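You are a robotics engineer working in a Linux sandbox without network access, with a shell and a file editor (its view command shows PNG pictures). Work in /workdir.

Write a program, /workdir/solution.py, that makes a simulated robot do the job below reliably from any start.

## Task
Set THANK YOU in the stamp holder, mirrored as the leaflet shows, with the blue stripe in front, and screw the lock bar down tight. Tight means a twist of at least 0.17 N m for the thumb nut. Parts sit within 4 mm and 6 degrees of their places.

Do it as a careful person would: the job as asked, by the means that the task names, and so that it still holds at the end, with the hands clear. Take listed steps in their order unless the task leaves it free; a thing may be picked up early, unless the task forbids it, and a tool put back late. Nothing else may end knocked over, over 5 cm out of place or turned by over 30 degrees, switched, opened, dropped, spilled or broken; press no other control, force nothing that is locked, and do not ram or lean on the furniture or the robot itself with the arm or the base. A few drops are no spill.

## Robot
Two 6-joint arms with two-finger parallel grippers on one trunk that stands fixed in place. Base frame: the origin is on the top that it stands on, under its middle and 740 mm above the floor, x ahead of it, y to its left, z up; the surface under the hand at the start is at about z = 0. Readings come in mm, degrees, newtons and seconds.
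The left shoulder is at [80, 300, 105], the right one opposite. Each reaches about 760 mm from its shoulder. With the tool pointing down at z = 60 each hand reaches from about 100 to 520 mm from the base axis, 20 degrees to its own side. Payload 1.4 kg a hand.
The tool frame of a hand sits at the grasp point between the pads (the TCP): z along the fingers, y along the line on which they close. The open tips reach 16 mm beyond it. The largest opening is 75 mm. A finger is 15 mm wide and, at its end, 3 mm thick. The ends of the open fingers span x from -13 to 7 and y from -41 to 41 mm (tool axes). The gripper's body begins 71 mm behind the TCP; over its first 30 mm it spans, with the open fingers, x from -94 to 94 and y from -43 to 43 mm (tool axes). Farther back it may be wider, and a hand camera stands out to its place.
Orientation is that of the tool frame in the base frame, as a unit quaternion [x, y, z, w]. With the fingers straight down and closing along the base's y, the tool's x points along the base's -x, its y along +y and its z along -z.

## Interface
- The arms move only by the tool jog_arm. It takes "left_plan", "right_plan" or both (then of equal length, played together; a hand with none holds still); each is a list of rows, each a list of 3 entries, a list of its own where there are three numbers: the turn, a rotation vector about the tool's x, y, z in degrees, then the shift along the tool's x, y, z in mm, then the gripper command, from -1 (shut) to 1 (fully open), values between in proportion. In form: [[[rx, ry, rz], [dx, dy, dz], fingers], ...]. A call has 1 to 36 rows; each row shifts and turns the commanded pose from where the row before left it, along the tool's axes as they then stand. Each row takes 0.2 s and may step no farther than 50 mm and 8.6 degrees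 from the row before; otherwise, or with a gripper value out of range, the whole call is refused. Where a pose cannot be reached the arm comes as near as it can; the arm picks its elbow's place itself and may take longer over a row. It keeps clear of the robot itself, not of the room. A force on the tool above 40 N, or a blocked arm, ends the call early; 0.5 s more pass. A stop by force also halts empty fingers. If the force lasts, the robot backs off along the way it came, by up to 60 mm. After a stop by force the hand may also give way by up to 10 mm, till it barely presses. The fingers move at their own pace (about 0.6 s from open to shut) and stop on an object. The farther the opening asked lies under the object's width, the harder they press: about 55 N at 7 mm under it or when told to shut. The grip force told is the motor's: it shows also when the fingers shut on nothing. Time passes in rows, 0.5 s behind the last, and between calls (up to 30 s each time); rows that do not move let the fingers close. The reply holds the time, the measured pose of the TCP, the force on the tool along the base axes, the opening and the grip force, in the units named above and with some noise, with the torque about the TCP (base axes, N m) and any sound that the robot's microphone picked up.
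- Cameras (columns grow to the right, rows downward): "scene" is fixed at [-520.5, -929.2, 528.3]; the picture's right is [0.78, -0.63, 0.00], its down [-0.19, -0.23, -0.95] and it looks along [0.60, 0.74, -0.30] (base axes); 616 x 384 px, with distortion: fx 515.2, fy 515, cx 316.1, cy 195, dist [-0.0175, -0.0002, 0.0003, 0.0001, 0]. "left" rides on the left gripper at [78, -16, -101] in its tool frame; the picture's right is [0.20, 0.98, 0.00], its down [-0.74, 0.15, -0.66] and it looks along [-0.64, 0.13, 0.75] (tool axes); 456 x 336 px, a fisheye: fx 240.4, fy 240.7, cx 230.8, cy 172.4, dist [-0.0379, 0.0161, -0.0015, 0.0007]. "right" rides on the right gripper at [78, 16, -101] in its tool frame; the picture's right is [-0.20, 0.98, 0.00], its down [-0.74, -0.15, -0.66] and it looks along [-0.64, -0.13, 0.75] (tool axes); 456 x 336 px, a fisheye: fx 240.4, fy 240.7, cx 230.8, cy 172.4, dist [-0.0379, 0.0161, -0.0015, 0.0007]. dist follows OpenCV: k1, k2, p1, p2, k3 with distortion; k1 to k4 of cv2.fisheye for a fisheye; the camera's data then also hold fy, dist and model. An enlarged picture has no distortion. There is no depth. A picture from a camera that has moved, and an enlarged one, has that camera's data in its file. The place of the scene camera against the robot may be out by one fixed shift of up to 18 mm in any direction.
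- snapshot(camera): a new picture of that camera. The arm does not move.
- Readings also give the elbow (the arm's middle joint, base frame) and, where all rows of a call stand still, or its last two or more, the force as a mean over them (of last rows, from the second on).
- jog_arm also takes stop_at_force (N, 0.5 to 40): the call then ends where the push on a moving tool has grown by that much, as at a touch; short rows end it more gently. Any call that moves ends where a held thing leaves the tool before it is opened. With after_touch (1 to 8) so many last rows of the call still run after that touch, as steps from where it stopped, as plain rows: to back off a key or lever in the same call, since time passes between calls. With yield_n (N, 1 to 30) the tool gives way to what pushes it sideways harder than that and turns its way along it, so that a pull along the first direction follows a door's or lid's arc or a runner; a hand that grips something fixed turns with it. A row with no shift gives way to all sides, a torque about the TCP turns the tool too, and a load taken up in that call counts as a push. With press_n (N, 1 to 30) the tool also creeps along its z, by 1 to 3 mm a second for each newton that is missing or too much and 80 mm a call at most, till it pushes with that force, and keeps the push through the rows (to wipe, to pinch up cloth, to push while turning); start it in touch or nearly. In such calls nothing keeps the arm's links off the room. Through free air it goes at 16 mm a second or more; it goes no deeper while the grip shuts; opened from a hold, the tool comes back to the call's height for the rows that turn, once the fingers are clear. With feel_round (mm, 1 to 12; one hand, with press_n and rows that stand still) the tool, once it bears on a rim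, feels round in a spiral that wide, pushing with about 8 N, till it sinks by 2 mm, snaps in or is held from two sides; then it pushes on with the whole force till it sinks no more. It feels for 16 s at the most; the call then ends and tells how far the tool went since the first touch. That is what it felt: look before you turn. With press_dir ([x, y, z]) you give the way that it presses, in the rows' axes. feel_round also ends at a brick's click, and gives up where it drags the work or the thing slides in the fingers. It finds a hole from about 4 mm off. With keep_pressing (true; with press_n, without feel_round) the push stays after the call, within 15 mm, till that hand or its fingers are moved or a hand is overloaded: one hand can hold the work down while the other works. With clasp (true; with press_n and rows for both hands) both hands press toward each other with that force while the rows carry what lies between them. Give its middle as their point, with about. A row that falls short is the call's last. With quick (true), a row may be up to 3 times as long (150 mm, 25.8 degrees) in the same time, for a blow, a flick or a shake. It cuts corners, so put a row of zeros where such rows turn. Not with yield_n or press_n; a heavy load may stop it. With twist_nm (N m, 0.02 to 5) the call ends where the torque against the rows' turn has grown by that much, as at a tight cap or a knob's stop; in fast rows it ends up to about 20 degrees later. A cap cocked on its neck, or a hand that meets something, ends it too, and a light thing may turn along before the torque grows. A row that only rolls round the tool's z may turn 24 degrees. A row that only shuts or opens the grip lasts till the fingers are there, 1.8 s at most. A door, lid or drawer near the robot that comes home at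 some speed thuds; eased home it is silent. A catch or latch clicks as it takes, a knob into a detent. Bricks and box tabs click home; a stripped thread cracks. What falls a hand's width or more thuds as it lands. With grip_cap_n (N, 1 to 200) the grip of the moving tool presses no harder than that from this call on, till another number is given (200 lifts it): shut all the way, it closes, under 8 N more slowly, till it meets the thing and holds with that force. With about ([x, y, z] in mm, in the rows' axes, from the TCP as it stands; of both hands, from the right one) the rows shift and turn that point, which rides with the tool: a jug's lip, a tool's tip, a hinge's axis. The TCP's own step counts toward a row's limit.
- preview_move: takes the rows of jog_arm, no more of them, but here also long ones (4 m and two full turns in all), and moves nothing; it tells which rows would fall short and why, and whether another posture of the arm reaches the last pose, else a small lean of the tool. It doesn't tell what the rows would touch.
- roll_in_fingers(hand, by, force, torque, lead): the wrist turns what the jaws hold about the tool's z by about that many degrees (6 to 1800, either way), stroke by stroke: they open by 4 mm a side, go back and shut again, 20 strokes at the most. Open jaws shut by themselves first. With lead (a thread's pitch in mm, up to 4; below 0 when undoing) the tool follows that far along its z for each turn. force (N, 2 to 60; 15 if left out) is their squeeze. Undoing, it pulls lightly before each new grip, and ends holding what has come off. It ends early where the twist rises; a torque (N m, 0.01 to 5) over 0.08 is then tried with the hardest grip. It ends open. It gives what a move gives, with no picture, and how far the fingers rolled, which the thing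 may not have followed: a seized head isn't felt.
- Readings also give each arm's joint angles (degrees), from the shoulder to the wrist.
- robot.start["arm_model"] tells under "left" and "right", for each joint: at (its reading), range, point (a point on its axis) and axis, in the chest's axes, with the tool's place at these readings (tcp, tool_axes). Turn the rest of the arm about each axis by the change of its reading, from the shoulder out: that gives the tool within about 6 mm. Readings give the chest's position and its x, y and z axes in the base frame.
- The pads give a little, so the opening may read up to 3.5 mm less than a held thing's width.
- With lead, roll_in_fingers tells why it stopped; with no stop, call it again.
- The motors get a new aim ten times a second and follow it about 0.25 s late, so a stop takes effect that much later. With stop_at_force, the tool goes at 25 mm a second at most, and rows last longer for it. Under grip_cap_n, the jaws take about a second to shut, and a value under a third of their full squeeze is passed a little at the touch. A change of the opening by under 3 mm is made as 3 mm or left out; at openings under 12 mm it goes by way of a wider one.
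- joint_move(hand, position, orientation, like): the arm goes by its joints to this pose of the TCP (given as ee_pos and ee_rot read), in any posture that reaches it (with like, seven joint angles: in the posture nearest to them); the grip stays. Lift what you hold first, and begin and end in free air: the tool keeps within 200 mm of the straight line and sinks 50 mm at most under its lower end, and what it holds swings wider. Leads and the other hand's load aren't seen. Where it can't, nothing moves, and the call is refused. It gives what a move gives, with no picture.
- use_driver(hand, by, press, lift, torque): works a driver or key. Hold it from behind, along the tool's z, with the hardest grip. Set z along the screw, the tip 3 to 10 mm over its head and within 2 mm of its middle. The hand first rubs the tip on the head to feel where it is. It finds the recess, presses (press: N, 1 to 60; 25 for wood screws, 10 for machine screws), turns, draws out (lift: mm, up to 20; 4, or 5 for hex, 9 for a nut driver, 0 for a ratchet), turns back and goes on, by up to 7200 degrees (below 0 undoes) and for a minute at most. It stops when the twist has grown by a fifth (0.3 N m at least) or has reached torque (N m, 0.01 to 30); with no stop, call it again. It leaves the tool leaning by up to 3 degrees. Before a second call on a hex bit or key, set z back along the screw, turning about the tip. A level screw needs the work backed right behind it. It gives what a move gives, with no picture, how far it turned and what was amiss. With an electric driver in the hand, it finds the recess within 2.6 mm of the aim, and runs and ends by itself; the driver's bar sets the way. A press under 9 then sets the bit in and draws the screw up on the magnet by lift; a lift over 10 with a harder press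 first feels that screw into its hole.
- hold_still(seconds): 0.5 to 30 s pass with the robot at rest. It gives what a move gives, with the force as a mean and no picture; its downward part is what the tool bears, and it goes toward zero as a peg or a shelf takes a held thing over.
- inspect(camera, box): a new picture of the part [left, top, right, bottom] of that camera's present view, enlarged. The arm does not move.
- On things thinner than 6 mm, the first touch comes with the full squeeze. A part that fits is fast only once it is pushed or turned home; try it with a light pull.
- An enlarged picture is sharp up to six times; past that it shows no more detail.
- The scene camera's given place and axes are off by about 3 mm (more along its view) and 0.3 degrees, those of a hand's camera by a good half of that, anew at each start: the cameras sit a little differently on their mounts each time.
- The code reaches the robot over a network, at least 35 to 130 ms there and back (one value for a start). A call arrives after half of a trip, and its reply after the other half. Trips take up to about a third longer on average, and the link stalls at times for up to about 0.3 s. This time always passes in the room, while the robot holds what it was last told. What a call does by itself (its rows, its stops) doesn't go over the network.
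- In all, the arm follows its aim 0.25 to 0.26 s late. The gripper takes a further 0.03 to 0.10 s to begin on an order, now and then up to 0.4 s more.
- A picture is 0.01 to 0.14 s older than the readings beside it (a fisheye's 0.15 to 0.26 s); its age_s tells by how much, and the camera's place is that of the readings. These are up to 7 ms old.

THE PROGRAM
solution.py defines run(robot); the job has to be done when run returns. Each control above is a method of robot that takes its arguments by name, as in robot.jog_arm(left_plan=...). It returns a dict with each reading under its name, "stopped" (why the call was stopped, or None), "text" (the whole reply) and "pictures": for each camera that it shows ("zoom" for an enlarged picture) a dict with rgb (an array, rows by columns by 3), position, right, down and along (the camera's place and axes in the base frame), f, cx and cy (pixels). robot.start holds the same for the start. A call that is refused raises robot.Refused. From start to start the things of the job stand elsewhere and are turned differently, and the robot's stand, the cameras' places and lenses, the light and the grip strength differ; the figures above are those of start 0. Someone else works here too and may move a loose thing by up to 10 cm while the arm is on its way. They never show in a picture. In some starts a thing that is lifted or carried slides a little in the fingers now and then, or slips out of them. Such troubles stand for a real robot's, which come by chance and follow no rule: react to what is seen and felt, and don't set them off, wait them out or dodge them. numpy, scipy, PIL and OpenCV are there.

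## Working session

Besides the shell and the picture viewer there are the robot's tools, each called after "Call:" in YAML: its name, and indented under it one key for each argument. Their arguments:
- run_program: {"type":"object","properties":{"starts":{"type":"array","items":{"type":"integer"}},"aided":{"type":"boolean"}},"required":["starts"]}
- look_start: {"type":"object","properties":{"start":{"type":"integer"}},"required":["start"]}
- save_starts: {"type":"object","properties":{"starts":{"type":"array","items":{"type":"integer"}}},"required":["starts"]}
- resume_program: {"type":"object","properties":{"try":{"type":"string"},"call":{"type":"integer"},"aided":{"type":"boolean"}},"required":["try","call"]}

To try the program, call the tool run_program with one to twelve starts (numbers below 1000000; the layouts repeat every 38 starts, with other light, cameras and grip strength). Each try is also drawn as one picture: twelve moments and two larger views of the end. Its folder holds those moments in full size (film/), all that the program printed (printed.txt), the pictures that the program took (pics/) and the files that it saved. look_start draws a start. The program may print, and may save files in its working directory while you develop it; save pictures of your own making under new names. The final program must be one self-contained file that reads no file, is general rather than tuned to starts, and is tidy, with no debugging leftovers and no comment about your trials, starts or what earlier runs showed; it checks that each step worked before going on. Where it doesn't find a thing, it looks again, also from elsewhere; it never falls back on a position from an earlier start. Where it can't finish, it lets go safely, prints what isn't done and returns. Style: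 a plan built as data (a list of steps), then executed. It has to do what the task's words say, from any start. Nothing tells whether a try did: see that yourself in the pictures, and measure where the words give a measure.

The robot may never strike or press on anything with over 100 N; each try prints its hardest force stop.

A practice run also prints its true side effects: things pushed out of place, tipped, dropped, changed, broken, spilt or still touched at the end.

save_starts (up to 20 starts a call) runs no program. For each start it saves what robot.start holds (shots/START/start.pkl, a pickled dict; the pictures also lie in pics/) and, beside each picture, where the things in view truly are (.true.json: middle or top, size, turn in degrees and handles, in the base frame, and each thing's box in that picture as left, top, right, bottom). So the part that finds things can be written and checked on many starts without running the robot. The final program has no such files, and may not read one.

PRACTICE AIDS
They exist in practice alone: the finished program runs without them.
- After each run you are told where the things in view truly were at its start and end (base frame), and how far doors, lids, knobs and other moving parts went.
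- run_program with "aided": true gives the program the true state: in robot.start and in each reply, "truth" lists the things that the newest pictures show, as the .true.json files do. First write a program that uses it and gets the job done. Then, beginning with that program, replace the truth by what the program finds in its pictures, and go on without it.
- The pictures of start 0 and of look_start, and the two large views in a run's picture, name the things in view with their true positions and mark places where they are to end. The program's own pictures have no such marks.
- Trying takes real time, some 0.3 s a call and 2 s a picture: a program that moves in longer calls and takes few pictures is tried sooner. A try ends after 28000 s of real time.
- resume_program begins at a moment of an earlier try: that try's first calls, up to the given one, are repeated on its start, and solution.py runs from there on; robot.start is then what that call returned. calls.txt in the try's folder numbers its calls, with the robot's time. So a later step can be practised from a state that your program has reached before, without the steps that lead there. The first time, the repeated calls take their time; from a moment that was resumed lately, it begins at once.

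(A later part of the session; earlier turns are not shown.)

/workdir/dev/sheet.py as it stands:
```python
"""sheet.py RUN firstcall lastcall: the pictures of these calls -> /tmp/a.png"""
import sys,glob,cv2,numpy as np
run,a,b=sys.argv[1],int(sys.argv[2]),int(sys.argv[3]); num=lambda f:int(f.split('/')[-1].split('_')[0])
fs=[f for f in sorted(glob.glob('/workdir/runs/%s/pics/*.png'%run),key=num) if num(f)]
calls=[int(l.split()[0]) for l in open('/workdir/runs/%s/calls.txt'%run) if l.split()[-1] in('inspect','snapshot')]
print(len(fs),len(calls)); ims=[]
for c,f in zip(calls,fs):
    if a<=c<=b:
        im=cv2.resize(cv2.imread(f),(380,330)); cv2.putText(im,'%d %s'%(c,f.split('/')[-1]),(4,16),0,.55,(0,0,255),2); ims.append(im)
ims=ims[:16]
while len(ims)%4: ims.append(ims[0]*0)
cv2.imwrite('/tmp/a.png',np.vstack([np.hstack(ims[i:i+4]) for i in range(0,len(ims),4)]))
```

Call:
run_program:
  starts: [176,177,178,179,180,181,182,183,184,185,186,187]

```text
start 176: the program ran to its end; ended at 1633 s after 1014 calls; force stops 0; side effects: none; picture: runs/054_start176/film.png
truly, at the start (base frame, mm): stamp holder middle [357.0, 35.0, 21.0], turned -87.0 degrees; letter t block middle [367.0, -113.0, 17.0], turned -164.0 degrees; letter h block middle [254.0, -150.0, 17.0], turned -74.0 degrees; letter a block middle [225.0, -315.0, 17.0], turned -55.0 degrees; letter n block middle [323.0, -167.0, 17.0], turned 51.0 degrees; letter k block middle [215.0, -105.0, 17.0], turned 89.0 degrees; heart block middle [200.0, 223.0, 17.0], turned -91.0 degrees; letter y block middle [277.0, -95.0, 17.0], turned 24.0 degrees; letter o block middle [450.0, -122.0, 17.0], turned -172.0 degrees; letter u block middle [249.0, 43.0, 17.0], turned -35.0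 degrees; heart block middle [180.0, 73.0, 17.0], turned -155.0 degrees; lock bar middle [452.0, 13.0, 6.0], turned -92.0 degrees; thumb nut middle [108.0, -112.0, 7.0], turned -179.0 degrees; thumb nut middle [513.0, -218.0, 7.0], turned 116.0 degrees; lantern post middle [435.0, -383.0, 80.0], turned 90.0 degrees; letter v block middle [325.0, 265.0, 17.0], turned -89.0 degrees
truly, at the end (base frame, mm): stamp holder middle [357.0, 35.0, 21.0], turned -87.0 degrees; letter t block middle [385.0, -4.0, 29.0], turned -87.0 degrees; letter h block middle [384.0, 16.0, 29.0], turned -87.0 degrees; letter a block middle [382.0, 36.0, 29.0], turned -87.0 degrees; letter n block middle [381.0, 56.0, 29.0], turned 93.0 degrees; letter k block middle [380.0, 76.0, 29.0], turned -87.0 degrees; heart block middle [337.0, 74.0, 29.0], turned -87.0 degrees; letter y block middle [341.0, 14.0, 29.0], turned -87.0 degrees; letter o block middle [339.0, 34.0, 29.0], turned -87.0 degrees; letter u block middle [338.0, 54.0, 29.0], turned -87.0 degrees; heart block middle [341.0, -6.0, 29.0], turned -87.0 degrees; lock bar middle [361.0, 36.0, 24.0], turned -87.0 degrees; thumb nut middle [365.0, -34.0, 42.0], turned 120.0 degrees; thumb nut middle [554.0, -211.0, 7.0], turned 115.0 degrees; pink mailer middle [112.0, 690.0, 2.0], turned -90.0 degrees; pink mailer back wall middle [203.0, 690.0, 2.0], turned to -0.0 degrees (shut 90.0, open 0.0)
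truly, parts that move: pink mailer back wall turns from 90 (shut) to 0 (open) degrees: -0 at the start, -0 to -0 on the way, -0 at the end; pink mailer right back ear turns from 90 (shut) to 0 (open) degrees: 0 at the start, 0 to 0 on the way, 0 at the end; pink mailer right outer wall turns from 90 (shut) to 0 (open) degrees: -0 at the start, -0 to -0 on the way, -0 at the end; pink mailer right lid wing turns from 90 (shut) to 0 (open) degrees: 0 at the start, 0 to 0 on the way, 0 at the end; pink mailer right wall top turns from 90 (shut) to 0 (open) degrees: 0 at the start, 0 to 0 on the way, 0 at the end
put the left nut on: the grip missed it
put the left nut on: the grip missed it
put the left nut on: the grip missed it
put the left nut on: the grip missed it
put the left nut on: it is out of reach
put the left nut on: it is nowhere to be seen
put the left nut on: it is out of reach
put the left nut on: it is out of reach
Not done: put the left nut on; tighten the right nut; tighten the left nut

start 177: the program ran to its end; ended at 1903 s after 978 calls; force stops 0; side effects: none; picture: runs/054_start177/film.png
truly, at the start (base frame, mm): stamp holder middle [348.0, -4.0, 21.0], turned -95.0 degrees; letter t block middle [446.0, -131.0, 17.0], turned -116.0 degrees; letter h block middle [207.0, -94.0, 17.0], turned 122.0 degrees; letter a block middle [370.0, 162.0, 17.0], turned -77.0 degrees; letter n block middle [205.0, 306.0, 17.0], turned -22.0 degrees; letter k block middle [160.0, 61.0, 17.0], turned -170.0 degrees; heart block middle [325.0, 205.0, 17.0], turned 36.0 degrees; letter y block middle [404.0, -258.0, 17.0], turned 101.0 degrees; letter o block middle [265.0, 127.0, 17.0], turned 111.0 degrees; letter u block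 middle [239.0, 68.0, 17.0], turned 84.0 degrees; heart block middle [186.0, 227.0, 17.0], turned -8.0 degrees; lock bar middle [443.0, 78.0, 6.0], turned -89.0 degrees; thumb nut middle [350.0, -184.0, 7.0], turned 33.0 degrees; thumb nut middle [235.0, 0.0, 7.0], turned -115.0 degrees; lantern post middle [435.0, -383.0, 80.0], turned 90.0 degrees; letter v block middle [325.0, 265.0, 17.0], turned -89.0 degrees
truly, at the end (base frame, mm): stamp holder middle [347.0, -4.0, 21.0], turned -95.0 degrees; letter t block middle [369.0, -47.0, 29.0], turned -95.0 degrees; letter h block middle [371.0, -27.0, 29.0], turned 85.0 degrees; letter a block middle [372.0, -7.0, 29.0], turned -95.0 degrees; letter n block middle [374.0, 14.0, 29.0], turned -95.0 degrees; letter k block middle [376.0, 34.0, 29.0], turned -95.0 degrees; heart block middle [326.0, -43.0, 29.0], turned -95.0 degrees; letter y block middle [327.0, -23.0, 29.0], turned -95.0 degrees; letter o block middle [330.0, -3.0, 29.0], turned 85.0 degrees; letter u block middle [331.0, 18.0, 29.0], turned -95.0 degrees; heart block middle [333.0, 38.0, 29.0], turned -95.0 degrees; lock bar middle [351.0, -5.0, 24.0], turned -95.0 degrees; thumb nut middle [357.0, 65.0, 36.0], turned 119.0 degrees; thumb nut middle [344.0, -74.0, 36.0], turned 158.0 degrees; pink mailer middle [112.0, 690.0, 2.0], turned -90.0 degrees; pink mailer back wall middle [203.0, 690.0, 2.0], turned to -0.0 degrees (shut 90.0, open 0.0)
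truly, parts that move: pink mailer back wall turns from 90 (shut) to 0 (open) degrees: -0 at the start, -0 to -0 on the way, -0 at the end; pink mailer right back ear turns from 90 (shut) to 0 (open) degrees: 0 at the start, 0 to 0 on the way, 0 at the end; pink mailer right outer wall turns from 90 (shut) to 0 (open) degrees: -0 at the start, -0 to -0 on the way, -0 at the end; pink mailer right lid wing turns from 90 (shut) to 0 (open) degrees: 0 at the start, 0 to 0 on the way, 0 at the end; pink mailer right inner wall turns from 90 (shut) to 0 (open) degrees: 0 at the start, 0 to 0 on the way, 0 at the end
put the left nut on: stopped in row 8 (right hand): the held thing left the tool; the commanded pose is now the measured one
THANK YOU is set and the lock bar is tight.

start 178: the program ran to its end; ended at 1885 s after 952 calls; force stops 0; side effects: none; picture: runs/054_start178/film.png
truly, at the start (base frame, mm): stamp holder middle [278.0, 41.0, 21.0], turned -93.0 degrees; letter t block middle [266.0, -152.0, 17.0], turned 166.0 degrees; letter h block middle [188.0, 34.0, 17.0], turned -59.0 degrees; letter a block middle [107.0, 125.0, 17.0], turned -87.0 degrees; letter n block middle [78.0, 49.0, 17.0], turned 104.0 degrees; heart block middle [263.0, 227.0, 17.0], turned 94.0 degrees; letter y block middle [341.0, -123.0, 17.0], turned 82.0 degrees; letter o block middle [134.0, 49.0, 17.0], turned -149.0 degrees; letter u block middle [252.0, -94.0, 17.0], turned 30.0 degrees; heart block middle [269.0, 174.0, 17.0], turned -36.0 degrees; lock bar middle [386.0, -17.0, 6.0], turned -91.0 degrees; thumb nut middle [327.0, 173.0, 7.0], turned -151.0 degrees; thumb nut middle [409.0, -189.0, 7.0], turned -2.0 degrees; lantern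 post middle [385.0, -383.0, 80.0], turned 90.0 degrees; lantern post middle [385.0, -431.0, 80.0], turned 90.0 degrees; letter v block middle [275.0, 265.0, 17.0], turned -89.0 degrees
truly, at the end (base frame, mm): stamp holder middle [277.0, 41.0, 21.0], turned -93.0 degrees; letter t block middle [301.0, -1.0, 29.0], turned -93.0 degrees; letter h block middle [301.0, 20.0, 29.0], turned -93.0 degrees; letter a block middle [302.0, 40.0, 29.0], turned -93.0 degrees; letter n block middle [303.0, 60.0, 29.0], turned 87.0 degrees; letter k block middle [304.0, 80.0, 29.0], turned -93.0 degrees; heart block middle [261.0, 82.0, 29.0], turned -92.0 degrees; letter y block middle [258.0, 21.0, 29.0], turned -93.0 degrees; letter o block middle [259.0, 42.0, 29.0], turned -92.0 degrees; letter u block middle [260.0, 62.0, 29.0], turned -92.0 degrees; heart block middle [257.0, 1.0, 29.0], turned -93.0 degrees; lock bar middle [281.0, 41.0, 24.0], turned -93.0 degrees; thumb nut middle [284.0, 111.0, 36.0], turned 94.0 degrees; thumb nut middle [277.0, -29.0, 36.0], turned 160.0 degrees; pink mailer back wall middle [153.0, 690.0, 2.0], turned to -0.0 degrees (shut 90.0, open 0.0); pink mailer middle [62.0, 690.0, 2.0], turned -90.0 degrees
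truly, parts that move: pink mailer back wall turns from 90 (shut) to 0 (open) degrees: -0 at the start, -0 to -0 on the way, -0 at the end; pink mailer right back ear turns from 90 (shut) to 0 (open) degrees: 0 at the start, 0 to 0 on the way, 0 at the end; pink mailer right lid wing turns from 90 (shut) to 0 (open) degrees: 0 at the start, 0 to 0 on the way, 0 at the end
set T: it does not go in
THANK YOU is set and the lock bar is tight.

start 179: the program ran to its end; ended at 1841 s after 918 calls; force stops 0; side effects: none; picture: runs/054_start179/film.png
truly, at the start (base frame, mm): stamp holder middle [318.0, -30.0, 21.0], turned -87.0 degrees; letter t block middle [323.0, 101.0, 17.0], turned 135.0 degrees; letter h block middle [279.0, 253.0, 17.0], turned -122.0 degrees; letter a block middle [137.0, -191.0, 17.0], turned -178.0 degrees; letter n block middle [410.0, 86.0, 17.0], turned -132.0 degrees; letter k block middle [485.0, 100.0, 17.0], turned -83.0 degrees; heart block middle [182.0, -116.0, 17.0], turned -168.0 degrees; letter y block middle [253.0, -219.0, 17.0], turned -8.0 degrees; letter o block middle [204.0, -69.0, 17.0], turned -112.0 degrees; letter u block middle [183.0, 91.0, 17.0], turned -70.0 degrees; heart block middle [476.0, -23.0, 17.0], turned -63.0 degrees; lock bar middle [425.0, -72.0, 6.0], turned -91.0 degrees; thumb nut middle [373.0, 190.0, 7.0], turned -40.0 degrees; thumb nut middle [410.0, -252.0, 7.0], turned 108.0 degrees; letter e block middle [325.0, -295.0, 17.0], turned -87.0 degrees; letter v block middle [325.0, 215.0, 17.0], turned -89.0 degrees
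truly, at the end (base frame, mm): stamp holder middle [317.0, -30.0, 21.0], turned -87.0 degrees; letter t block middle [345.0, -70.0, 29.0], turned -87.0 degrees; letter h block middle [344.0, -50.0, 29.0], turned 93.0 degrees; letter a block middle [342.0, -30.0, 29.0], turned -87.0 degrees; letter n block middle [342.0, -9.0, 29.0], turned 92.0 degrees; letter k block middle [341.0, 11.0, 29.0], turned -88.0 degrees; heart block middle [301.0, -71.0, 29.0], turned -87.0 degrees; letter y block middle [300.0, -51.0, 29.0], turned -87.0 degrees; letter o block middle [299.0, -31.0, 29.0], turned -87.0 degrees; letter u block middle [298.0, -11.0, 29.0], turned -87.0 degrees; heart block middle [297.0, 9.0, 29.0], turned -87.0 degrees; lock bar middle [321.0, -29.0, 24.0], turned -87.0 degrees; thumb nut middle [317.0, 40.0, 36.0], turned -148.0 degrees; thumb nut middle [324.0, -100.0, 36.0], turned 31.0 degrees; pink mailer middle [112.0, 640.0, 2.0], turned -90.0 degrees; pink mailer left outer wall middle [112.0, 765.0, 2.0], turned to -0.0 degrees (shut 90.0, open 0.0)
truly, parts that move: pink mailer left outer wall turns from 90 (shut) to 0 (open) degrees: -0 at the start, -0 to -0 on the way, -0 at the end; pink mailer right back ear turns from 90 (shut) to 0 (open) degrees: 0 at the start, 0 to 0 on the way, 0 at the end; pink mailer back wall turns from 90 (shut) to 0 (open) degrees: -0 at the start, -0 to -0 on the way, -0 at the end; pink mailer right lid wing turns from 90 (shut) to 0 (open) degrees: 0 at the start, 0 to 0 on the way, 0 at the end; pink mailer right inner wall turns from 90 (shut) to 0 (open) degrees: 0 at the start, 0 to 0 on the way, 0 at the end
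THANK YOU is set and the lock bar is tight.

start 180: the program ran to its end; ended at 1831 s after 980 calls; force stops 0; side effects: none; picture: runs/054_start180/film.png
truly, at the start (base frame, mm): stamp holder middle [321.0, 482.0, 21.0], turned 85.0 degrees; letter t block middle [218.0, 424.0, 17.0], turned 149.0 degrees; letter h block middle [385.0, 669.0, 17.0], turned 44.0 degrees; letter a block middle [223.0, 118.0, 17.0], turned 91.0 degrees; letter n block middle [217.0, 701.0, 17.0], turned -7.0 degrees; letter k block middle [188.0, 655.0, 17.0], turned 73.0 degrees; heart block middle [46.0, 678.0, 17.0], turned -106.0 degrees; letter y block middle [259.0, 342.0, 17.0], turned -92.0 degrees; letter o block middle [231.0, 476.0, 17.0], turned 143.0 degrees; letter u block middle [296.0, 625.0, 17.0], turned 16.0 degrees; heart block middle [63.0, 620.0, 17.0], turned -37.0 degrees; lock bar middle [426.0, 445.0, 6.0], turned -96.0 degrees; thumb nut middle [192.0, 368.0, 7.0], turned 49.0 degrees; thumb nut middle [328.0, 302.0, 7.0], turned 8.0 degrees; letter v block middle [275.0, 715.0, 17.0], turned -89.0 degrees; lantern post middle [385.0, -77.0, 80.0], turned -90.0 degrees
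truly, at the end (base frame, mm): stamp holder middle [318.0, 484.0, 21.0], turned -87.0 degrees; letter t block middle [346.0, 445.0, 29.0], turned -87.0 degrees; letter h block middle [344.0, 465.0, 29.0], turned 93.0 degrees; letter a block middle [344.0, 485.0, 29.0], turned -87.0 degrees; letter n block middle [343.0, 505.0, 29.0], turned 93.0 degrees; letter k block middle [341.0, 525.0, 29.0], turned -87.0 degrees; heart block middle [298.0, 523.0, 29.0], turned -87.0 degrees; letter y block middle [301.0, 463.0, 29.0], turned -87.0 degrees; letter o block middle [301.0, 483.0, 29.0], turned -87.0 degrees; letter u block middle [299.0, 503.0, 29.0], turned -87.0 degrees; heart block middle [302.0, 443.0, 29.0], turned -87.0 degrees; lock bar middle [322.0, 485.0, 24.0], turned -87.0 degrees; thumb nut middle [318.0, 555.0, 36.0], turned -149.0 degrees; thumb nut middle [325.0, 415.0, 36.0], turned -125.0 degrees; letter v block middle [275.0, 715.0, 17.0], turned -89.0 degrees; pink mailer right inner wall middle [62.0, 946.0, 2.0], turned to 0.0 degrees (shut 90.0, open 0.0)
truly, parts that move: pink mailer right inner wall turns from 90 (shut) to 0 (open) degrees: 0 at the start, 0 to 0 on the way, 0 at the end
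THANK YOU is set and the lock bar is tight.

start 181: the program ran to its end; ended at 1966 s after 962 calls; force stops 0; side effects: none; picture: runs/054_start181/film.png
truly, at the start (base frame, mm): stamp holder middle [345.0, 4.0, 21.0], turned -85.0 degrees; letter t block middle [254.0, 1.0, 17.0], turned -117.0 degrees; letter h block middle [378.0, 252.0, 17.0], turned 105.0 degrees; letter a block middle [221.0, -175.0, 17.0], turned 153.0 degrees; letter n block middle [228.0, 208.0, 17.0], turned 17.0 degrees; letter k block middle [347.0, 208.0, 17.0], turned -160.0 degrees; heart block middle [254.0, 294.0, 17.0], turned 159.0 degrees; letter y block middle [127.0, -9.0, 17.0], turned 76.0 degrees; letter o block middle [271.0, -318.0, 17.0], turned 30.0 degrees; letter u block middle [331.0, 136.0, 17.0], turned -70.0 degrees; heart block middle [199.0, 82.0, 17.0], turned -72.0 degrees; lock bar middle [446.0, 65.0, 6.0], turned 77.0 degrees; thumb nut middle [427.0, -250.0, 7.0], turned -144.0 degrees; thumb nut middle [118.0, -103.0, 7.0], turned 30.0 degrees; lantern post middle [435.0, -383.0, 80.0], turned 90.0 degrees; letter v block middle [325.0, 265.0, 17.0], turned -89.0 degrees
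truly, at the end (base frame, mm): stamp holder middle [345.0, 4.0, 21.0], turned -85.0 degrees; letter t block middle [374.0, -34.0, 29.0], turned -85.0 degrees; letter h block middle [372.0, -14.0, 29.0], turned 95.0 degrees; letter a block middle [370.0, 6.0, 29.0], turned -85.0 degrees; letter n block middle [368.0, 26.0, 29.0], turned -85.0 degrees; letter k block middle [366.0, 46.0, 29.0], turned -85.0 degrees; heart block middle [330.0, -38.0, 29.0], turned -85.0 degrees; letter y block middle [328.0, -18.0, 29.0], turned -85.0 degrees; letter o block middle [327.0, 2.0, 29.0], turned 95.0 degrees; letter u block middle [325.0, 22.0, 29.0], turned -85.0 degrees; heart block middle [323.0, 42.0, 29.0], turned -85.0 degrees; lock bar middle [348.0, 4.0, 24.0], turned -85.0 degrees; thumb nut middle [342.0, 74.0, 36.0], turned 57.0 degrees; thumb nut middle [354.0, -65.0, 36.0], turned -48.0 degrees; pink mailer middle [112.0, 690.0, 2.0], turned -90.0 degrees; pink mailer back wall middle [203.0, 690.0, 2.0], turned to -0.0 degrees (shut 90.0, open 0.0)
truly, parts that move: pink mailer back wall turns from 90 (shut) to 0 (open) degrees: -0 at the start, -0 to -0 on the way, -0 at the end; pink mailer right outer wall turns from 90 (shut) to 0 (open) degrees: -0 at the start, -0 to -0 on the way, -0 at the end; pink mailer right wall top turns from 90 (shut) to 0 (open) degrees: 0 at the start, 0 to 0 on the way, 0 at the end; pink mailer right back ear turns from 90 (shut) to 0 (open) degrees: 0 at the start, 0 to 0 on the way, 0 at the end; pink mailer right lid wing turns from 90 (shut) to 0 (open) degrees: 0 at the start, 0 to 0 on the way, 0 at the end; pink mailer right inner wall turns from 90 (shut) to 0 (open) degrees: 0 at the start, 0 to 0 on the way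, 0 at the end
THANK YOU is set and the lock bar is tight.

start 182: the program ran to its end; ended at 2188 s after 1092 calls; force stops 0; side effects: none; picture: runs/054_start182/film.png
truly, at the start (base frame, mm): stamp holder middle [363.0, 23.0, 21.0], turned 85.0 degrees; letter t block middle [267.0, -8.0, 17.0], turned 103.0 degrees; letter h block middle [219.0, -59.0, 17.0], turned 112.0 degrees; letter a block middle [433.0, -298.0, 17.0], turned -93.0 degrees; letter n block middle [237.0, 206.0, 17.0], turned 65.0 degrees; heart block middle [154.0, 262.0, 17.0], turned 160.0 degrees; letter y block middle [166.0, -33.0, 17.0], turned -25.0 degrees; letter o block middle [371.0, -277.0, 17.0], turned -178.0 degrees; letter u block middle [137.0, 49.0, 17.0], turned 74.0 degrees; heart block middle [462.0, -217.0, 17.0], turned 81.0 degrees; lock bar middle [455.0, -57.0, 6.0], turned -89.0 degrees; thumb nut middle [402.0, -186.0, 7.0], turned 8.0 degrees; thumb nut middle [281.0, -250.0, 7.0], turned -47.0 degrees; letter e block middle [325.0, -295.0, 17.0], turned -87.0 degrees; letter v block middle [325.0, 215.0, 17.0], turned -89.0 degrees; lantern post middle [435.0, -433.0, 80.0], turned 90.0 degrees
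truly, at the end (base frame, mm): stamp holder middle [358.0, 19.0, 21.0], turned -98.0 degrees; letter t block middle [377.0, -25.0, 29.0], turned -98.0 degrees; letter h block middle [380.0, -5.0, 29.0], turned 82.0 degrees; letter n block middle [385.0, 35.0, 29.0], turned -99.0 degrees; letter k block middle [388.0, 56.0, 29.0], turned -99.0 degrees; heart block middle [346.0, 62.0, 29.0], turned -98.0 degrees; letter y block middle [337.0, 1.0, 29.0], turned -99.0 degrees; letter o block middle [340.0, 22.0, 29.0], turned -98.0 degrees; letter u block middle [343.0, 42.0, 29.0], turned -99.0 degrees; heart block middle [334.0, -18.0, 29.0], turned -99.0 degrees; lock bar middle [361.0, 19.0, 24.0], turned -98.0 degrees; thumb nut middle [351.0, -51.0, 36.0], turned -82.0 degrees; thumb nut middle [372.0, 88.0, 36.0], turned 20.0 degrees; pink mailer middle [112.0, 640.0, 2.0], turned -90.0 degrees; pink mailer left outer wall middle [112.0, 765.0, 2.0], turned to -0.0 degrees (shut 90.0, open 0.0); pink mailer front wall middle [22.0, 640.0, 2.0], turned to 0.0 degrees (shut 90.0, open 0.0)
truly, parts that move: pink mailer left outer wall turns from 90 (shut) to 0 (open) degrees: -0 at the start, -0 to -0 on the way, -0 at the end; pink mailer front wall turns from 90 (shut) to 0 (open) degrees: 0 at the start, 0 to 0 on the way, 0 at the end; pink mailer right back ear turns from 90 (shut) to 0 (open) degrees: 0 at the start, 0 to 0 on the way, 0 at the end; pink mailer back wall turns from 90 (shut) to 0 (open) degrees: -0 at the start, -0 to -0 on the way, -0 at the end; pink mailer right outer wall turns from 90 (shut) to 0 (open) degrees: -0 at the start, -0 to -0 on the way, -0 at the end; pink mailer right lid wing turns from 90 (shut) to 0 (open) degrees: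 0 at the start, 0 to 0 on the way, 0 at the end; pink mailer right inner wall turns from 90 (shut) to 0 (open) degrees: 0 at the start, 0 to 0 on the way, 0 at the end
turn the blue stripe to the front: the holder is not to be seen
put the left nut on: the holder is not to be seen
THANK YOU is set and the lock bar is tight.

start 183: the program ran to its end; ended at 2089 s after 1055 calls; force stops 0; side effects: none; picture: runs/054_start183/film.png
truly, at the start (base frame, mm): stamp holder middle [331.0, 37.0, 21.0], turned -1.0 degrees; letter h block middle [313.0, 338.0, 17.0], turned -162.0 degrees; letter a block middle [157.0, 75.0, 17.0], turned -162.0 degrees; letter n block middle [325.0, 209.0, 17.0], turned 3.0 degrees; letter k block middle [378.0, 206.0, 17.0], turned 174.0 degrees; heart block middle [165.0, -58.0, 17.0], turned -146.0 degrees; letter y block middle [366.0, -100.0, 17.0], turned -82.0 degrees; letter o block middle [342.0, -193.0, 17.0], turned -175.0 degrees; letter u block middle [432.0, 232.0, 17.0], turned 112.0 degrees; heart block middle [219.0, -59.0, 17.0], turned 38.0 degrees; lock bar middle [478.0, 50.0, 6.0], turned -100.0 degrees; thumb nut middle [295.0, -59.0, 7.0], turned 68.0 degrees; thumb nut middle [445.0, -218.0, 7.0], turned -143.0 degrees; lantern post middle [435.0, -383.0, 80.0], turned 90.0 degrees; letter v block middle [325.0, 265.0, 17.0], turned -89.0 degrees; letter e block middle [325.0, -245.0, 17.0], turned -87.0 degrees
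truly, at the end (base frame, mm): stamp holder middle [331.0, 37.0, 21.0], turned -79.0 degrees; letter t block middle [363.0, 2.0, 29.0], turned -79.0 degrees; letter h block middle [360.0, 21.0, 29.0], turned 101.0 degrees; letter a block middle [356.0, 41.0, 29.0], turned -79.0 degrees; letter n block middle [352.0, 61.0, 29.0], turned -79.0 degrees; letter k block middle [348.0, 80.0, 29.0], turned -79.0 degrees; heart block middle [305.0, 72.0, 29.0], turned -79.0 degrees; letter y block middle [317.0, 13.0, 29.0], turned -79.0 degrees; letter o block middle [313.0, 33.0, 29.0], turned -79.0 degrees; letter u block middle [309.0, 52.0, 29.0], turned -79.0 degrees; lock bar middle [334.0, 38.0, 24.0], turned 101.0 degrees; thumb nut middle [348.0, -31.0, 36.0], turned 130.0 degrees; thumb nut middle [321.0, 106.0, 36.0], turned 33.0 degrees; pink mailer middle [112.0, 690.0, 2.0], turned -90.0 degrees; pink mailer back wall middle [203.0, 690.0, 2.0], turned to -0.0 degrees (shut 90.0, open 0.0); pink mailer front wall middle [22.0, 690.0, 2.0], turned to 0.0 degrees (shut 90.0, open 0.0)
truly, parts that move: pink mailer back wall turns from 90 (shut) to 0 (open) degrees: -0 at the start, -0 to -0 on the way, -0 at the end; pink mailer front wall turns from 90 (shut) to 0 (open) degrees: 0 at the start, 0 to 0 on the way, 0 at the end; pink mailer right back ear turns from 90 (shut) to 0 (open) degrees: 0 at the start, 0 to 0 on the way, 0 at the end; pink mailer right outer wall turns from 90 (shut) to 0 (open) degrees: -0 at the start, -0 to -0 on the way, -0 at the end; pink mailer right inner wall turns from 90 (shut) to 0 (open) degrees: 0 at the start, 0 to 0 on the way, 0 at the end; pink mailer right lid wing turns from 90 (shut) to 0 (open) degrees: 0 at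 the start, 0 to 0 on the way, 0 at the end
turn the blue stripe to the front: stopped in row 8 (left hand): the held thing left the tool; the commanded pose is now the measured one
THANK YOU is set and the lock bar is tight.

start 184: the program ran to its end; ended at 1972 s after 984 calls; force stops 0; side effects: none; picture: runs/054_start184/film.png
truly, at the start (base frame, mm): stamp holder middle [323.0, -5.0, 21.0], turned -93.0 degrees; letter t block middle [408.0, -63.0, 17.0], turned 26.0 degrees; letter h block middle [330.0, 303.0, 17.0], turned 179.0 degrees; letter a block middle [188.0, -86.0, 17.0], turned -142.0 degrees; letter n block middle [200.0, 212.0, 17.0], turned -61.0 degrees; letter k block middle [275.0, 301.0, 17.0], turned 117.0 degrees; heart block middle [396.0, 188.0, 17.0], turned 138.0 degrees; letter y block middle [266.0, 150.0, 17.0], turned 54.0 degrees; letter u block middle [172.0, 103.0, 17.0], turned -92.0 degrees; heart block middle [194.0, 273.0, 17.0], turned 142.0 degrees; lock bar middle [472.0, 4.0, 6.0], turned -104.0 degrees; thumb nut middle [215.0, -20.0, 7.0], turned -89.0 degrees; thumb nut middle [163.0, 16.0, 7.0], turned 173.0 degrees; lantern post middle [435.0, -383.0, 80.0], turned 90.0 degrees; letter v block middle [325.0, 265.0, 17.0], turned -89.0 degrees; letter e block middle [325.0, -245.0, 17.0], turned -87.0 degrees
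truly, at the end (base frame, mm): stamp holder middle [322.0, -6.0, 21.0], turned -93.0 degrees; letter h block middle [346.0, -28.0, 29.0], turned 87.0 degrees; letter a block middle [347.0, -8.0, 29.0], turned -93.0 degrees; letter n block middle [348.0, 13.0, 29.0], turned 87.0 degrees; letter k block middle [349.0, 33.0, 29.0], turned -93.0 degrees; heart block middle [306.0, 35.0, 29.0], turned -93.0 degrees; letter y block middle [303.0, -25.0, 29.0], turned -93.0 degrees; letter o block middle [304.0, -5.0, 29.0], turned -93.0 degrees; letter u block middle [305.0, 15.0, 29.0], turned -93.0 degrees; heart block middle [302.0, -45.0, 29.0], turned -93.0 degrees; lock bar middle [326.0, -5.0, 24.0], turned 87.0 degrees; thumb nut middle [329.0, 64.0, 36.0], turned 62.0 degrees; pink mailer middle [112.0, 690.0, 2.0], turned -90.0 degrees; pink mailer back wall middle [203.0, 690.0, 2.0], turned to -0.0 degrees (shut 90.0, open 0.0); pink mailer right outer wall middle [112.0, 565.0, 2.0], turned to -0.0 degrees (shut 90.0, open 0.0); pink mailer right back ear middle [201.0, 574.0, 2.0], turned to 0.0 degrees (shut 90.0, open 0.0)
truly, parts that move: pink mailer back wall turns from 90 (shut) to 0 (open) degrees: -0 at the start, -0 to -0 on the way, -0 at the end; pink mailer right outer wall turns from 90 (shut) to 0 (open) degrees: -0 at the start, -0 to -0 on the way, -0 at the end; pink mailer right back ear turns from 90 (shut) to 0 (open) degrees: 0 at the start, 0 to 0 on the way, 0 at the end; pink mailer right inner wall turns from 90 (shut) to 0 (open) degrees: 0 at the start, 0 to 0 on the way, 0 at the end; pink mailer right wall top turns from 90 (shut) to 0 (open) degrees: 0 at the start, 0 to 0 on the way, 0 at the end; pink mailer right lid wing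 turns from 90 (shut) to 0 (open) degrees: 0 at the start, 0 to 0 on the way, 0 at the end
set T: the fingers did not get round it
set N: the fingers did not get round it
THANK YOU is set and the lock bar is tight.

start 185: the program ran to its end; ended at 1951 s after 958 calls; force stops 0; side effects: none; picture: runs/054_start185/film.png
truly, at the start (base frame, mm): stamp holder middle [335.0, 39.0, 21.0], turned -82.0 degrees; letter t block middle [195.0, 44.0, 17.0], turned -152.0 degrees; letter h block middle [222.0, 222.0, 17.0], turned 118.0 degrees; letter a block middle [151.0, -176.0, 17.0], turned 82.0 degrees; letter n block middle [191.0, -28.0, 17.0], turned -153.0 degrees; letter k block middle [327.0, 176.0, 17.0], turned -44.0 degrees; heart block middle [444.0, 152.0, 17.0], turned 55.0 degrees; letter y block middle [329.0, -102.0, 17.0], turned 38.0 degrees; letter o block middle [441.0, -257.0, 17.0], turned -128.0 degrees; letter u block middle [230.0, -184.0, 17.0], turned 89.0 degrees; heart block middle [192.0, -76.0, 17.0], turned -174.0 degrees; lock bar middle [442.0, -2.0, 6.0], turned -84.0 degrees; thumb nut middle [389.0, -159.0, 7.0], turned 176.0 degrees; thumb nut middle [144.0, 7.0, 7.0], turned -66.0 degrees; lantern post middle [435.0, -383.0, 80.0], turned 90.0 degrees; letter v block middle [325.0, 265.0, 17.0], turned -89.0 degrees
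truly, at the end (base frame, mm): stamp holder middle [335.0, 39.0, 21.0], turned -83.0 degrees; letter t block middle [365.0, 3.0, 29.0], turned -83.0 degrees; letter h block middle [362.0, 23.0, 29.0], turned 97.0 degrees; letter a block middle [360.0, 43.0, 29.0], turned -83.0 degrees; letter n block middle [357.0, 62.0, 29.0], turned 97.0 degrees; letter k block middle [355.0, 82.0, 29.0], turned -83.0 degrees; heart block middle [311.0, 76.0, 29.0], turned -83.0 degrees; letter y block middle [319.0, 17.0, 29.0], turned -83.0 degrees; letter o block middle [317.0, 37.0, 29.0], turned -83.0 degrees; letter u block middle [314.0, 56.0, 29.0], turned -83.0 degrees; heart block middle [322.0, -3.0, 29.0], turned -83.0 degrees; lock bar middle [339.0, 39.0, 24.0], turned -83.0 degrees; thumb nut middle [329.0, 108.0, 36.0], turned -67.0 degrees; thumb nut middle [347.0, -30.0, 36.0], turned -143.0 degrees; pink mailer middle [112.0, 690.0, 2.0], turned -90.0 degrees; pink mailer back wall middle [203.0, 690.0, 2.0], turned to -0.0 degrees (shut 90.0, open 0.0)
truly, parts that move: pink mailer back wall turns from 90 (shut) to 0 (open) degrees: -0 at the start, -0 to -0 on the way, -0 at the end; pink mailer right outer wall turns from 90 (shut) to 0 (open) degrees: -0 at the start, -0 to -0 on the way, -0 at the end; pink mailer right back ear turns from 90 (shut) to 0 (open) degrees: 0 at the start, 0 to 0 on the way, 0 at the end; pink mailer right lid wing turns from 90 (shut) to 0 (open) degrees: 0 at the start, 0 to 0 on the way, 0 at the end
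THANK YOU is set and the lock bar is tight.

start 186: the program ran to its end; ended at 1987 s after 990 calls; force stops 0; side effects: none; picture: runs/054_start186/film.png
truly, at the start (base frame, mm): stamp holder middle [274.0, -11.0, 21.0], turned -164.0 degrees; letter t block middle [56.0, 176.0, 17.0], turned 14.0 degrees; letter h block middle [367.0, 292.0, 17.0], turned -40.0 degrees; letter a block middle [198.0, 107.0, 17.0], turned -103.0 degrees; letter n block middle [183.0, 159.0, 17.0], turned 180.0 degrees; letter k block middle [296.0, 206.0, 17.0], turned 15.0 degrees; heart block middle [1.0, 162.0, 17.0], turned -149.0 degrees; letter y block middle [312.0, 113.0, 17.0], turned -4.0 degrees; letter o block middle [387.0, -249.0, 17.0], turned -10.0 degrees; letter u block middle [337.0, 160.0, 17.0], turned -172.0 degrees; heart block middle [254.0, 260.0, 17.0], turned -137.0 degrees; lock bar middle [406.0, 79.0, 6.0], turned -89.0 degrees; thumb nut middle [151.0, 116.0, 7.0], turned -84.0 degrees; thumb nut middle [242.0, 128.0, 7.0], turned 92.0 degrees; lantern post middle [385.0, -333.0, 80.0], turned 90.0 degrees; letter e block middle [275.0, -195.0, 17.0], turned -87.0 degrees
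truly, at the end (base frame, mm): stamp holder middle [268.0, -16.0, 21.0], turned -100.0 degrees; letter t block middle [286.0, -61.0, 29.0], turned -100.0 degrees; letter h block middle [290.0, -41.0, 29.0], turned -100.0 degrees; letter a block middle [293.0, -22.0, 29.0], turned -100.0 degrees; letter n block middle [297.0, -2.0, 29.0], turned 80.0 degrees; letter k block middle [301.0, 18.0, 29.0], turned -100.0 degrees; heart block middle [258.0, 26.0, 29.0], turned -100.0 degrees; letter y block middle [247.0, -34.0, 29.0], turned -100.0 degrees; letter o block middle [251.0, -14.0, 29.0], turned 80.0 degrees; letter u block middle [254.0, 6.0, 29.0], turned -100.0 degrees; heart block middle [244.0, -53.0, 29.0], turned -100.0 degrees; lock bar middle [272.0, -17.0, 24.0], turned -100.0 degrees; thumb nut middle [259.0, -86.0, 36.0], turned 161.0 degrees; thumb nut middle [285.0, 52.0, 36.0], turned -23.0 degrees; pink mailer right back ear middle [151.0, 624.0, 2.0], turned to 0.0 degrees (shut 90.0, open 0.0); pink mailer right outer wall middle [62.0, 615.0, 2.0], turned to -0.0 degrees (shut 90.0, open 0.0)
truly, parts that move: pink mailer right back ear turns from 90 (shut) to 0 (open) degrees: 0 at the start, 0 to 0 on the way, 0 at the end; pink mailer right outer wall turns from 90 (shut) to 0 (open) degrees: -0 at the start, -0 to -0 on the way, -0 at the end; pink mailer right lid wing turns from 90 (shut) to 0 (open) degrees: 0 at the start, 0 to 0 on the way, 0 at the end; pink mailer lid turns from 90 (shut) to 0 (open) degrees: -0 at the start, -0 to -0 on the way, -0 at the end; pink mailer back wall turns from 90 (shut) to 0 (open) degrees: -0 at the start, -0 to -0 on the way, -0 at the end
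set T: it is out of reach
set U: the fingers did not get round it
THANK YOU is set and the lock bar is tight.

start 187: the program ran to its end; ended at 1854 s after 916 calls; force stops 0; side effects: none; picture: runs/054_start187/film.png
truly, at the start (base frame, mm): stamp holder middle [334.0, 32.0, 21.0], turned -112.0 degrees; letter t block middle [306.0, -119.0, 17.0], turned -153.0 degrees; letter h block middle [396.0, 235.0, 17.0], turned -87.0 degrees; letter a block middle [446.0, -104.0, 17.0], turned -125.0 degrees; letter n block middle [333.0, 193.0, 17.0], turned 152.0 degrees; letter k block middle [255.0, 359.0, 17.0], turned 133.0 degrees; heart block middle [230.0, 226.0, 17.0], turned 127.0 degrees; letter y block middle [202.0, -49.0, 17.0], turned -168.0 degrees; letter o block middle [506.0, -164.0, 17.0], turned 30.0 degrees; letter u block middle [148.0, 132.0, 17.0], turned 56.0 degrees; heart block middle [448.0, 314.0, 17.0], turned -23.0 degrees; lock bar middle [453.0, 120.0, 6.0], turned -81.0 degrees; thumb nut middle [158.0, 44.0, 7.0], turned 60.0 degrees; thumb nut middle [114.0, -12.0, 7.0], turned -135.0 degrees; letter v block middle [325.0, 315.0, 17.0], turned -89.0 degrees; letter e block middle [325.0, -195.0, 17.0], turned -87.0 degrees
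truly, at the end (base frame, mm): stamp holder middle [334.0, 32.0, 21.0], turned -112.0 degrees; letter t block middle [342.0, -15.0, 29.0], turned -112.0 degrees; letter h block middle [350.0, 4.0, 29.0], turned 68.0 degrees; letter a block middle [357.0, 22.0, 29.0], turned -112.0 degrees; letter n block middle [364.0, 41.0, 29.0], turned 68.0 degrees; letter k block middle [372.0, 60.0, 29.0], turned -112.0 degrees; heart block middle [302.0, 1.0, 29.0], turned -112.0 degrees; letter y block middle [309.0, 20.0, 29.0], turned -111.0 degrees; letter o block middle [317.0, 38.0, 29.0], turned 68.0 degrees; letter u block middle [324.0, 57.0, 29.0], turned -112.0 degrees; heart block middle [331.0, 76.0, 29.0], turned -112.0 degrees; lock bar middle [337.0, 31.0, 24.0], turned -112.0 degrees; thumb nut middle [363.0, 96.0, 36.0], turned -68.0 degrees; thumb nut middle [311.0, -34.0, 36.0], turned -109.0 degrees; pink mailer middle [112.0, 740.0, 2.0], turned -90.0 degrees; pink mailer right outer wall middle [112.0, 615.0, 2.0], turned to -0.0 degrees (shut 90.0, open 0.0)
truly, parts that move: pink mailer right outer wall turns from 90 (shut) to 0 (open) degrees: -0 at the start, -0 to -0 on the way, -0 at the end; pink mailer right inner wall turns from 90 (shut) to 0 (open) degrees: 0 at the start, 0 to 0 on the way, 0 at the end; pink mailer right back ear turns from 90 (shut) to 0 (open) degrees: 0 at the start, 0 to 0 on the way, 0 at the end; pink mailer right lid wing turns from 90 (shut) to 0 (open) degrees: 0 at the start, 0 to 0 on the way, 0 at the end
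put the right nut on: the holder is not to be seen
THANK YOU is set and the lock bar is tight.
```

```bash
cd /workdir; grep hold_still runs/054_start176/calls.txt | tr '\n' ';'; n=$(grep hold_still runs/054_start176/calls.txt | head -1 | cut -d' ' -f1); python dev/sheet.py 054_start176 $((n-14)) $((n+60))
```

```text
640 1126.8 s hold_still;654 1151.5 s hold_still;669 1176.7 s hold_still;683 1203.8 s hold_still;687 1211.5 s hold_still;883 1473.9 s hold_still;1009 1624.0 s hold_still;1010 1625.1 s hold_still;435 435
```

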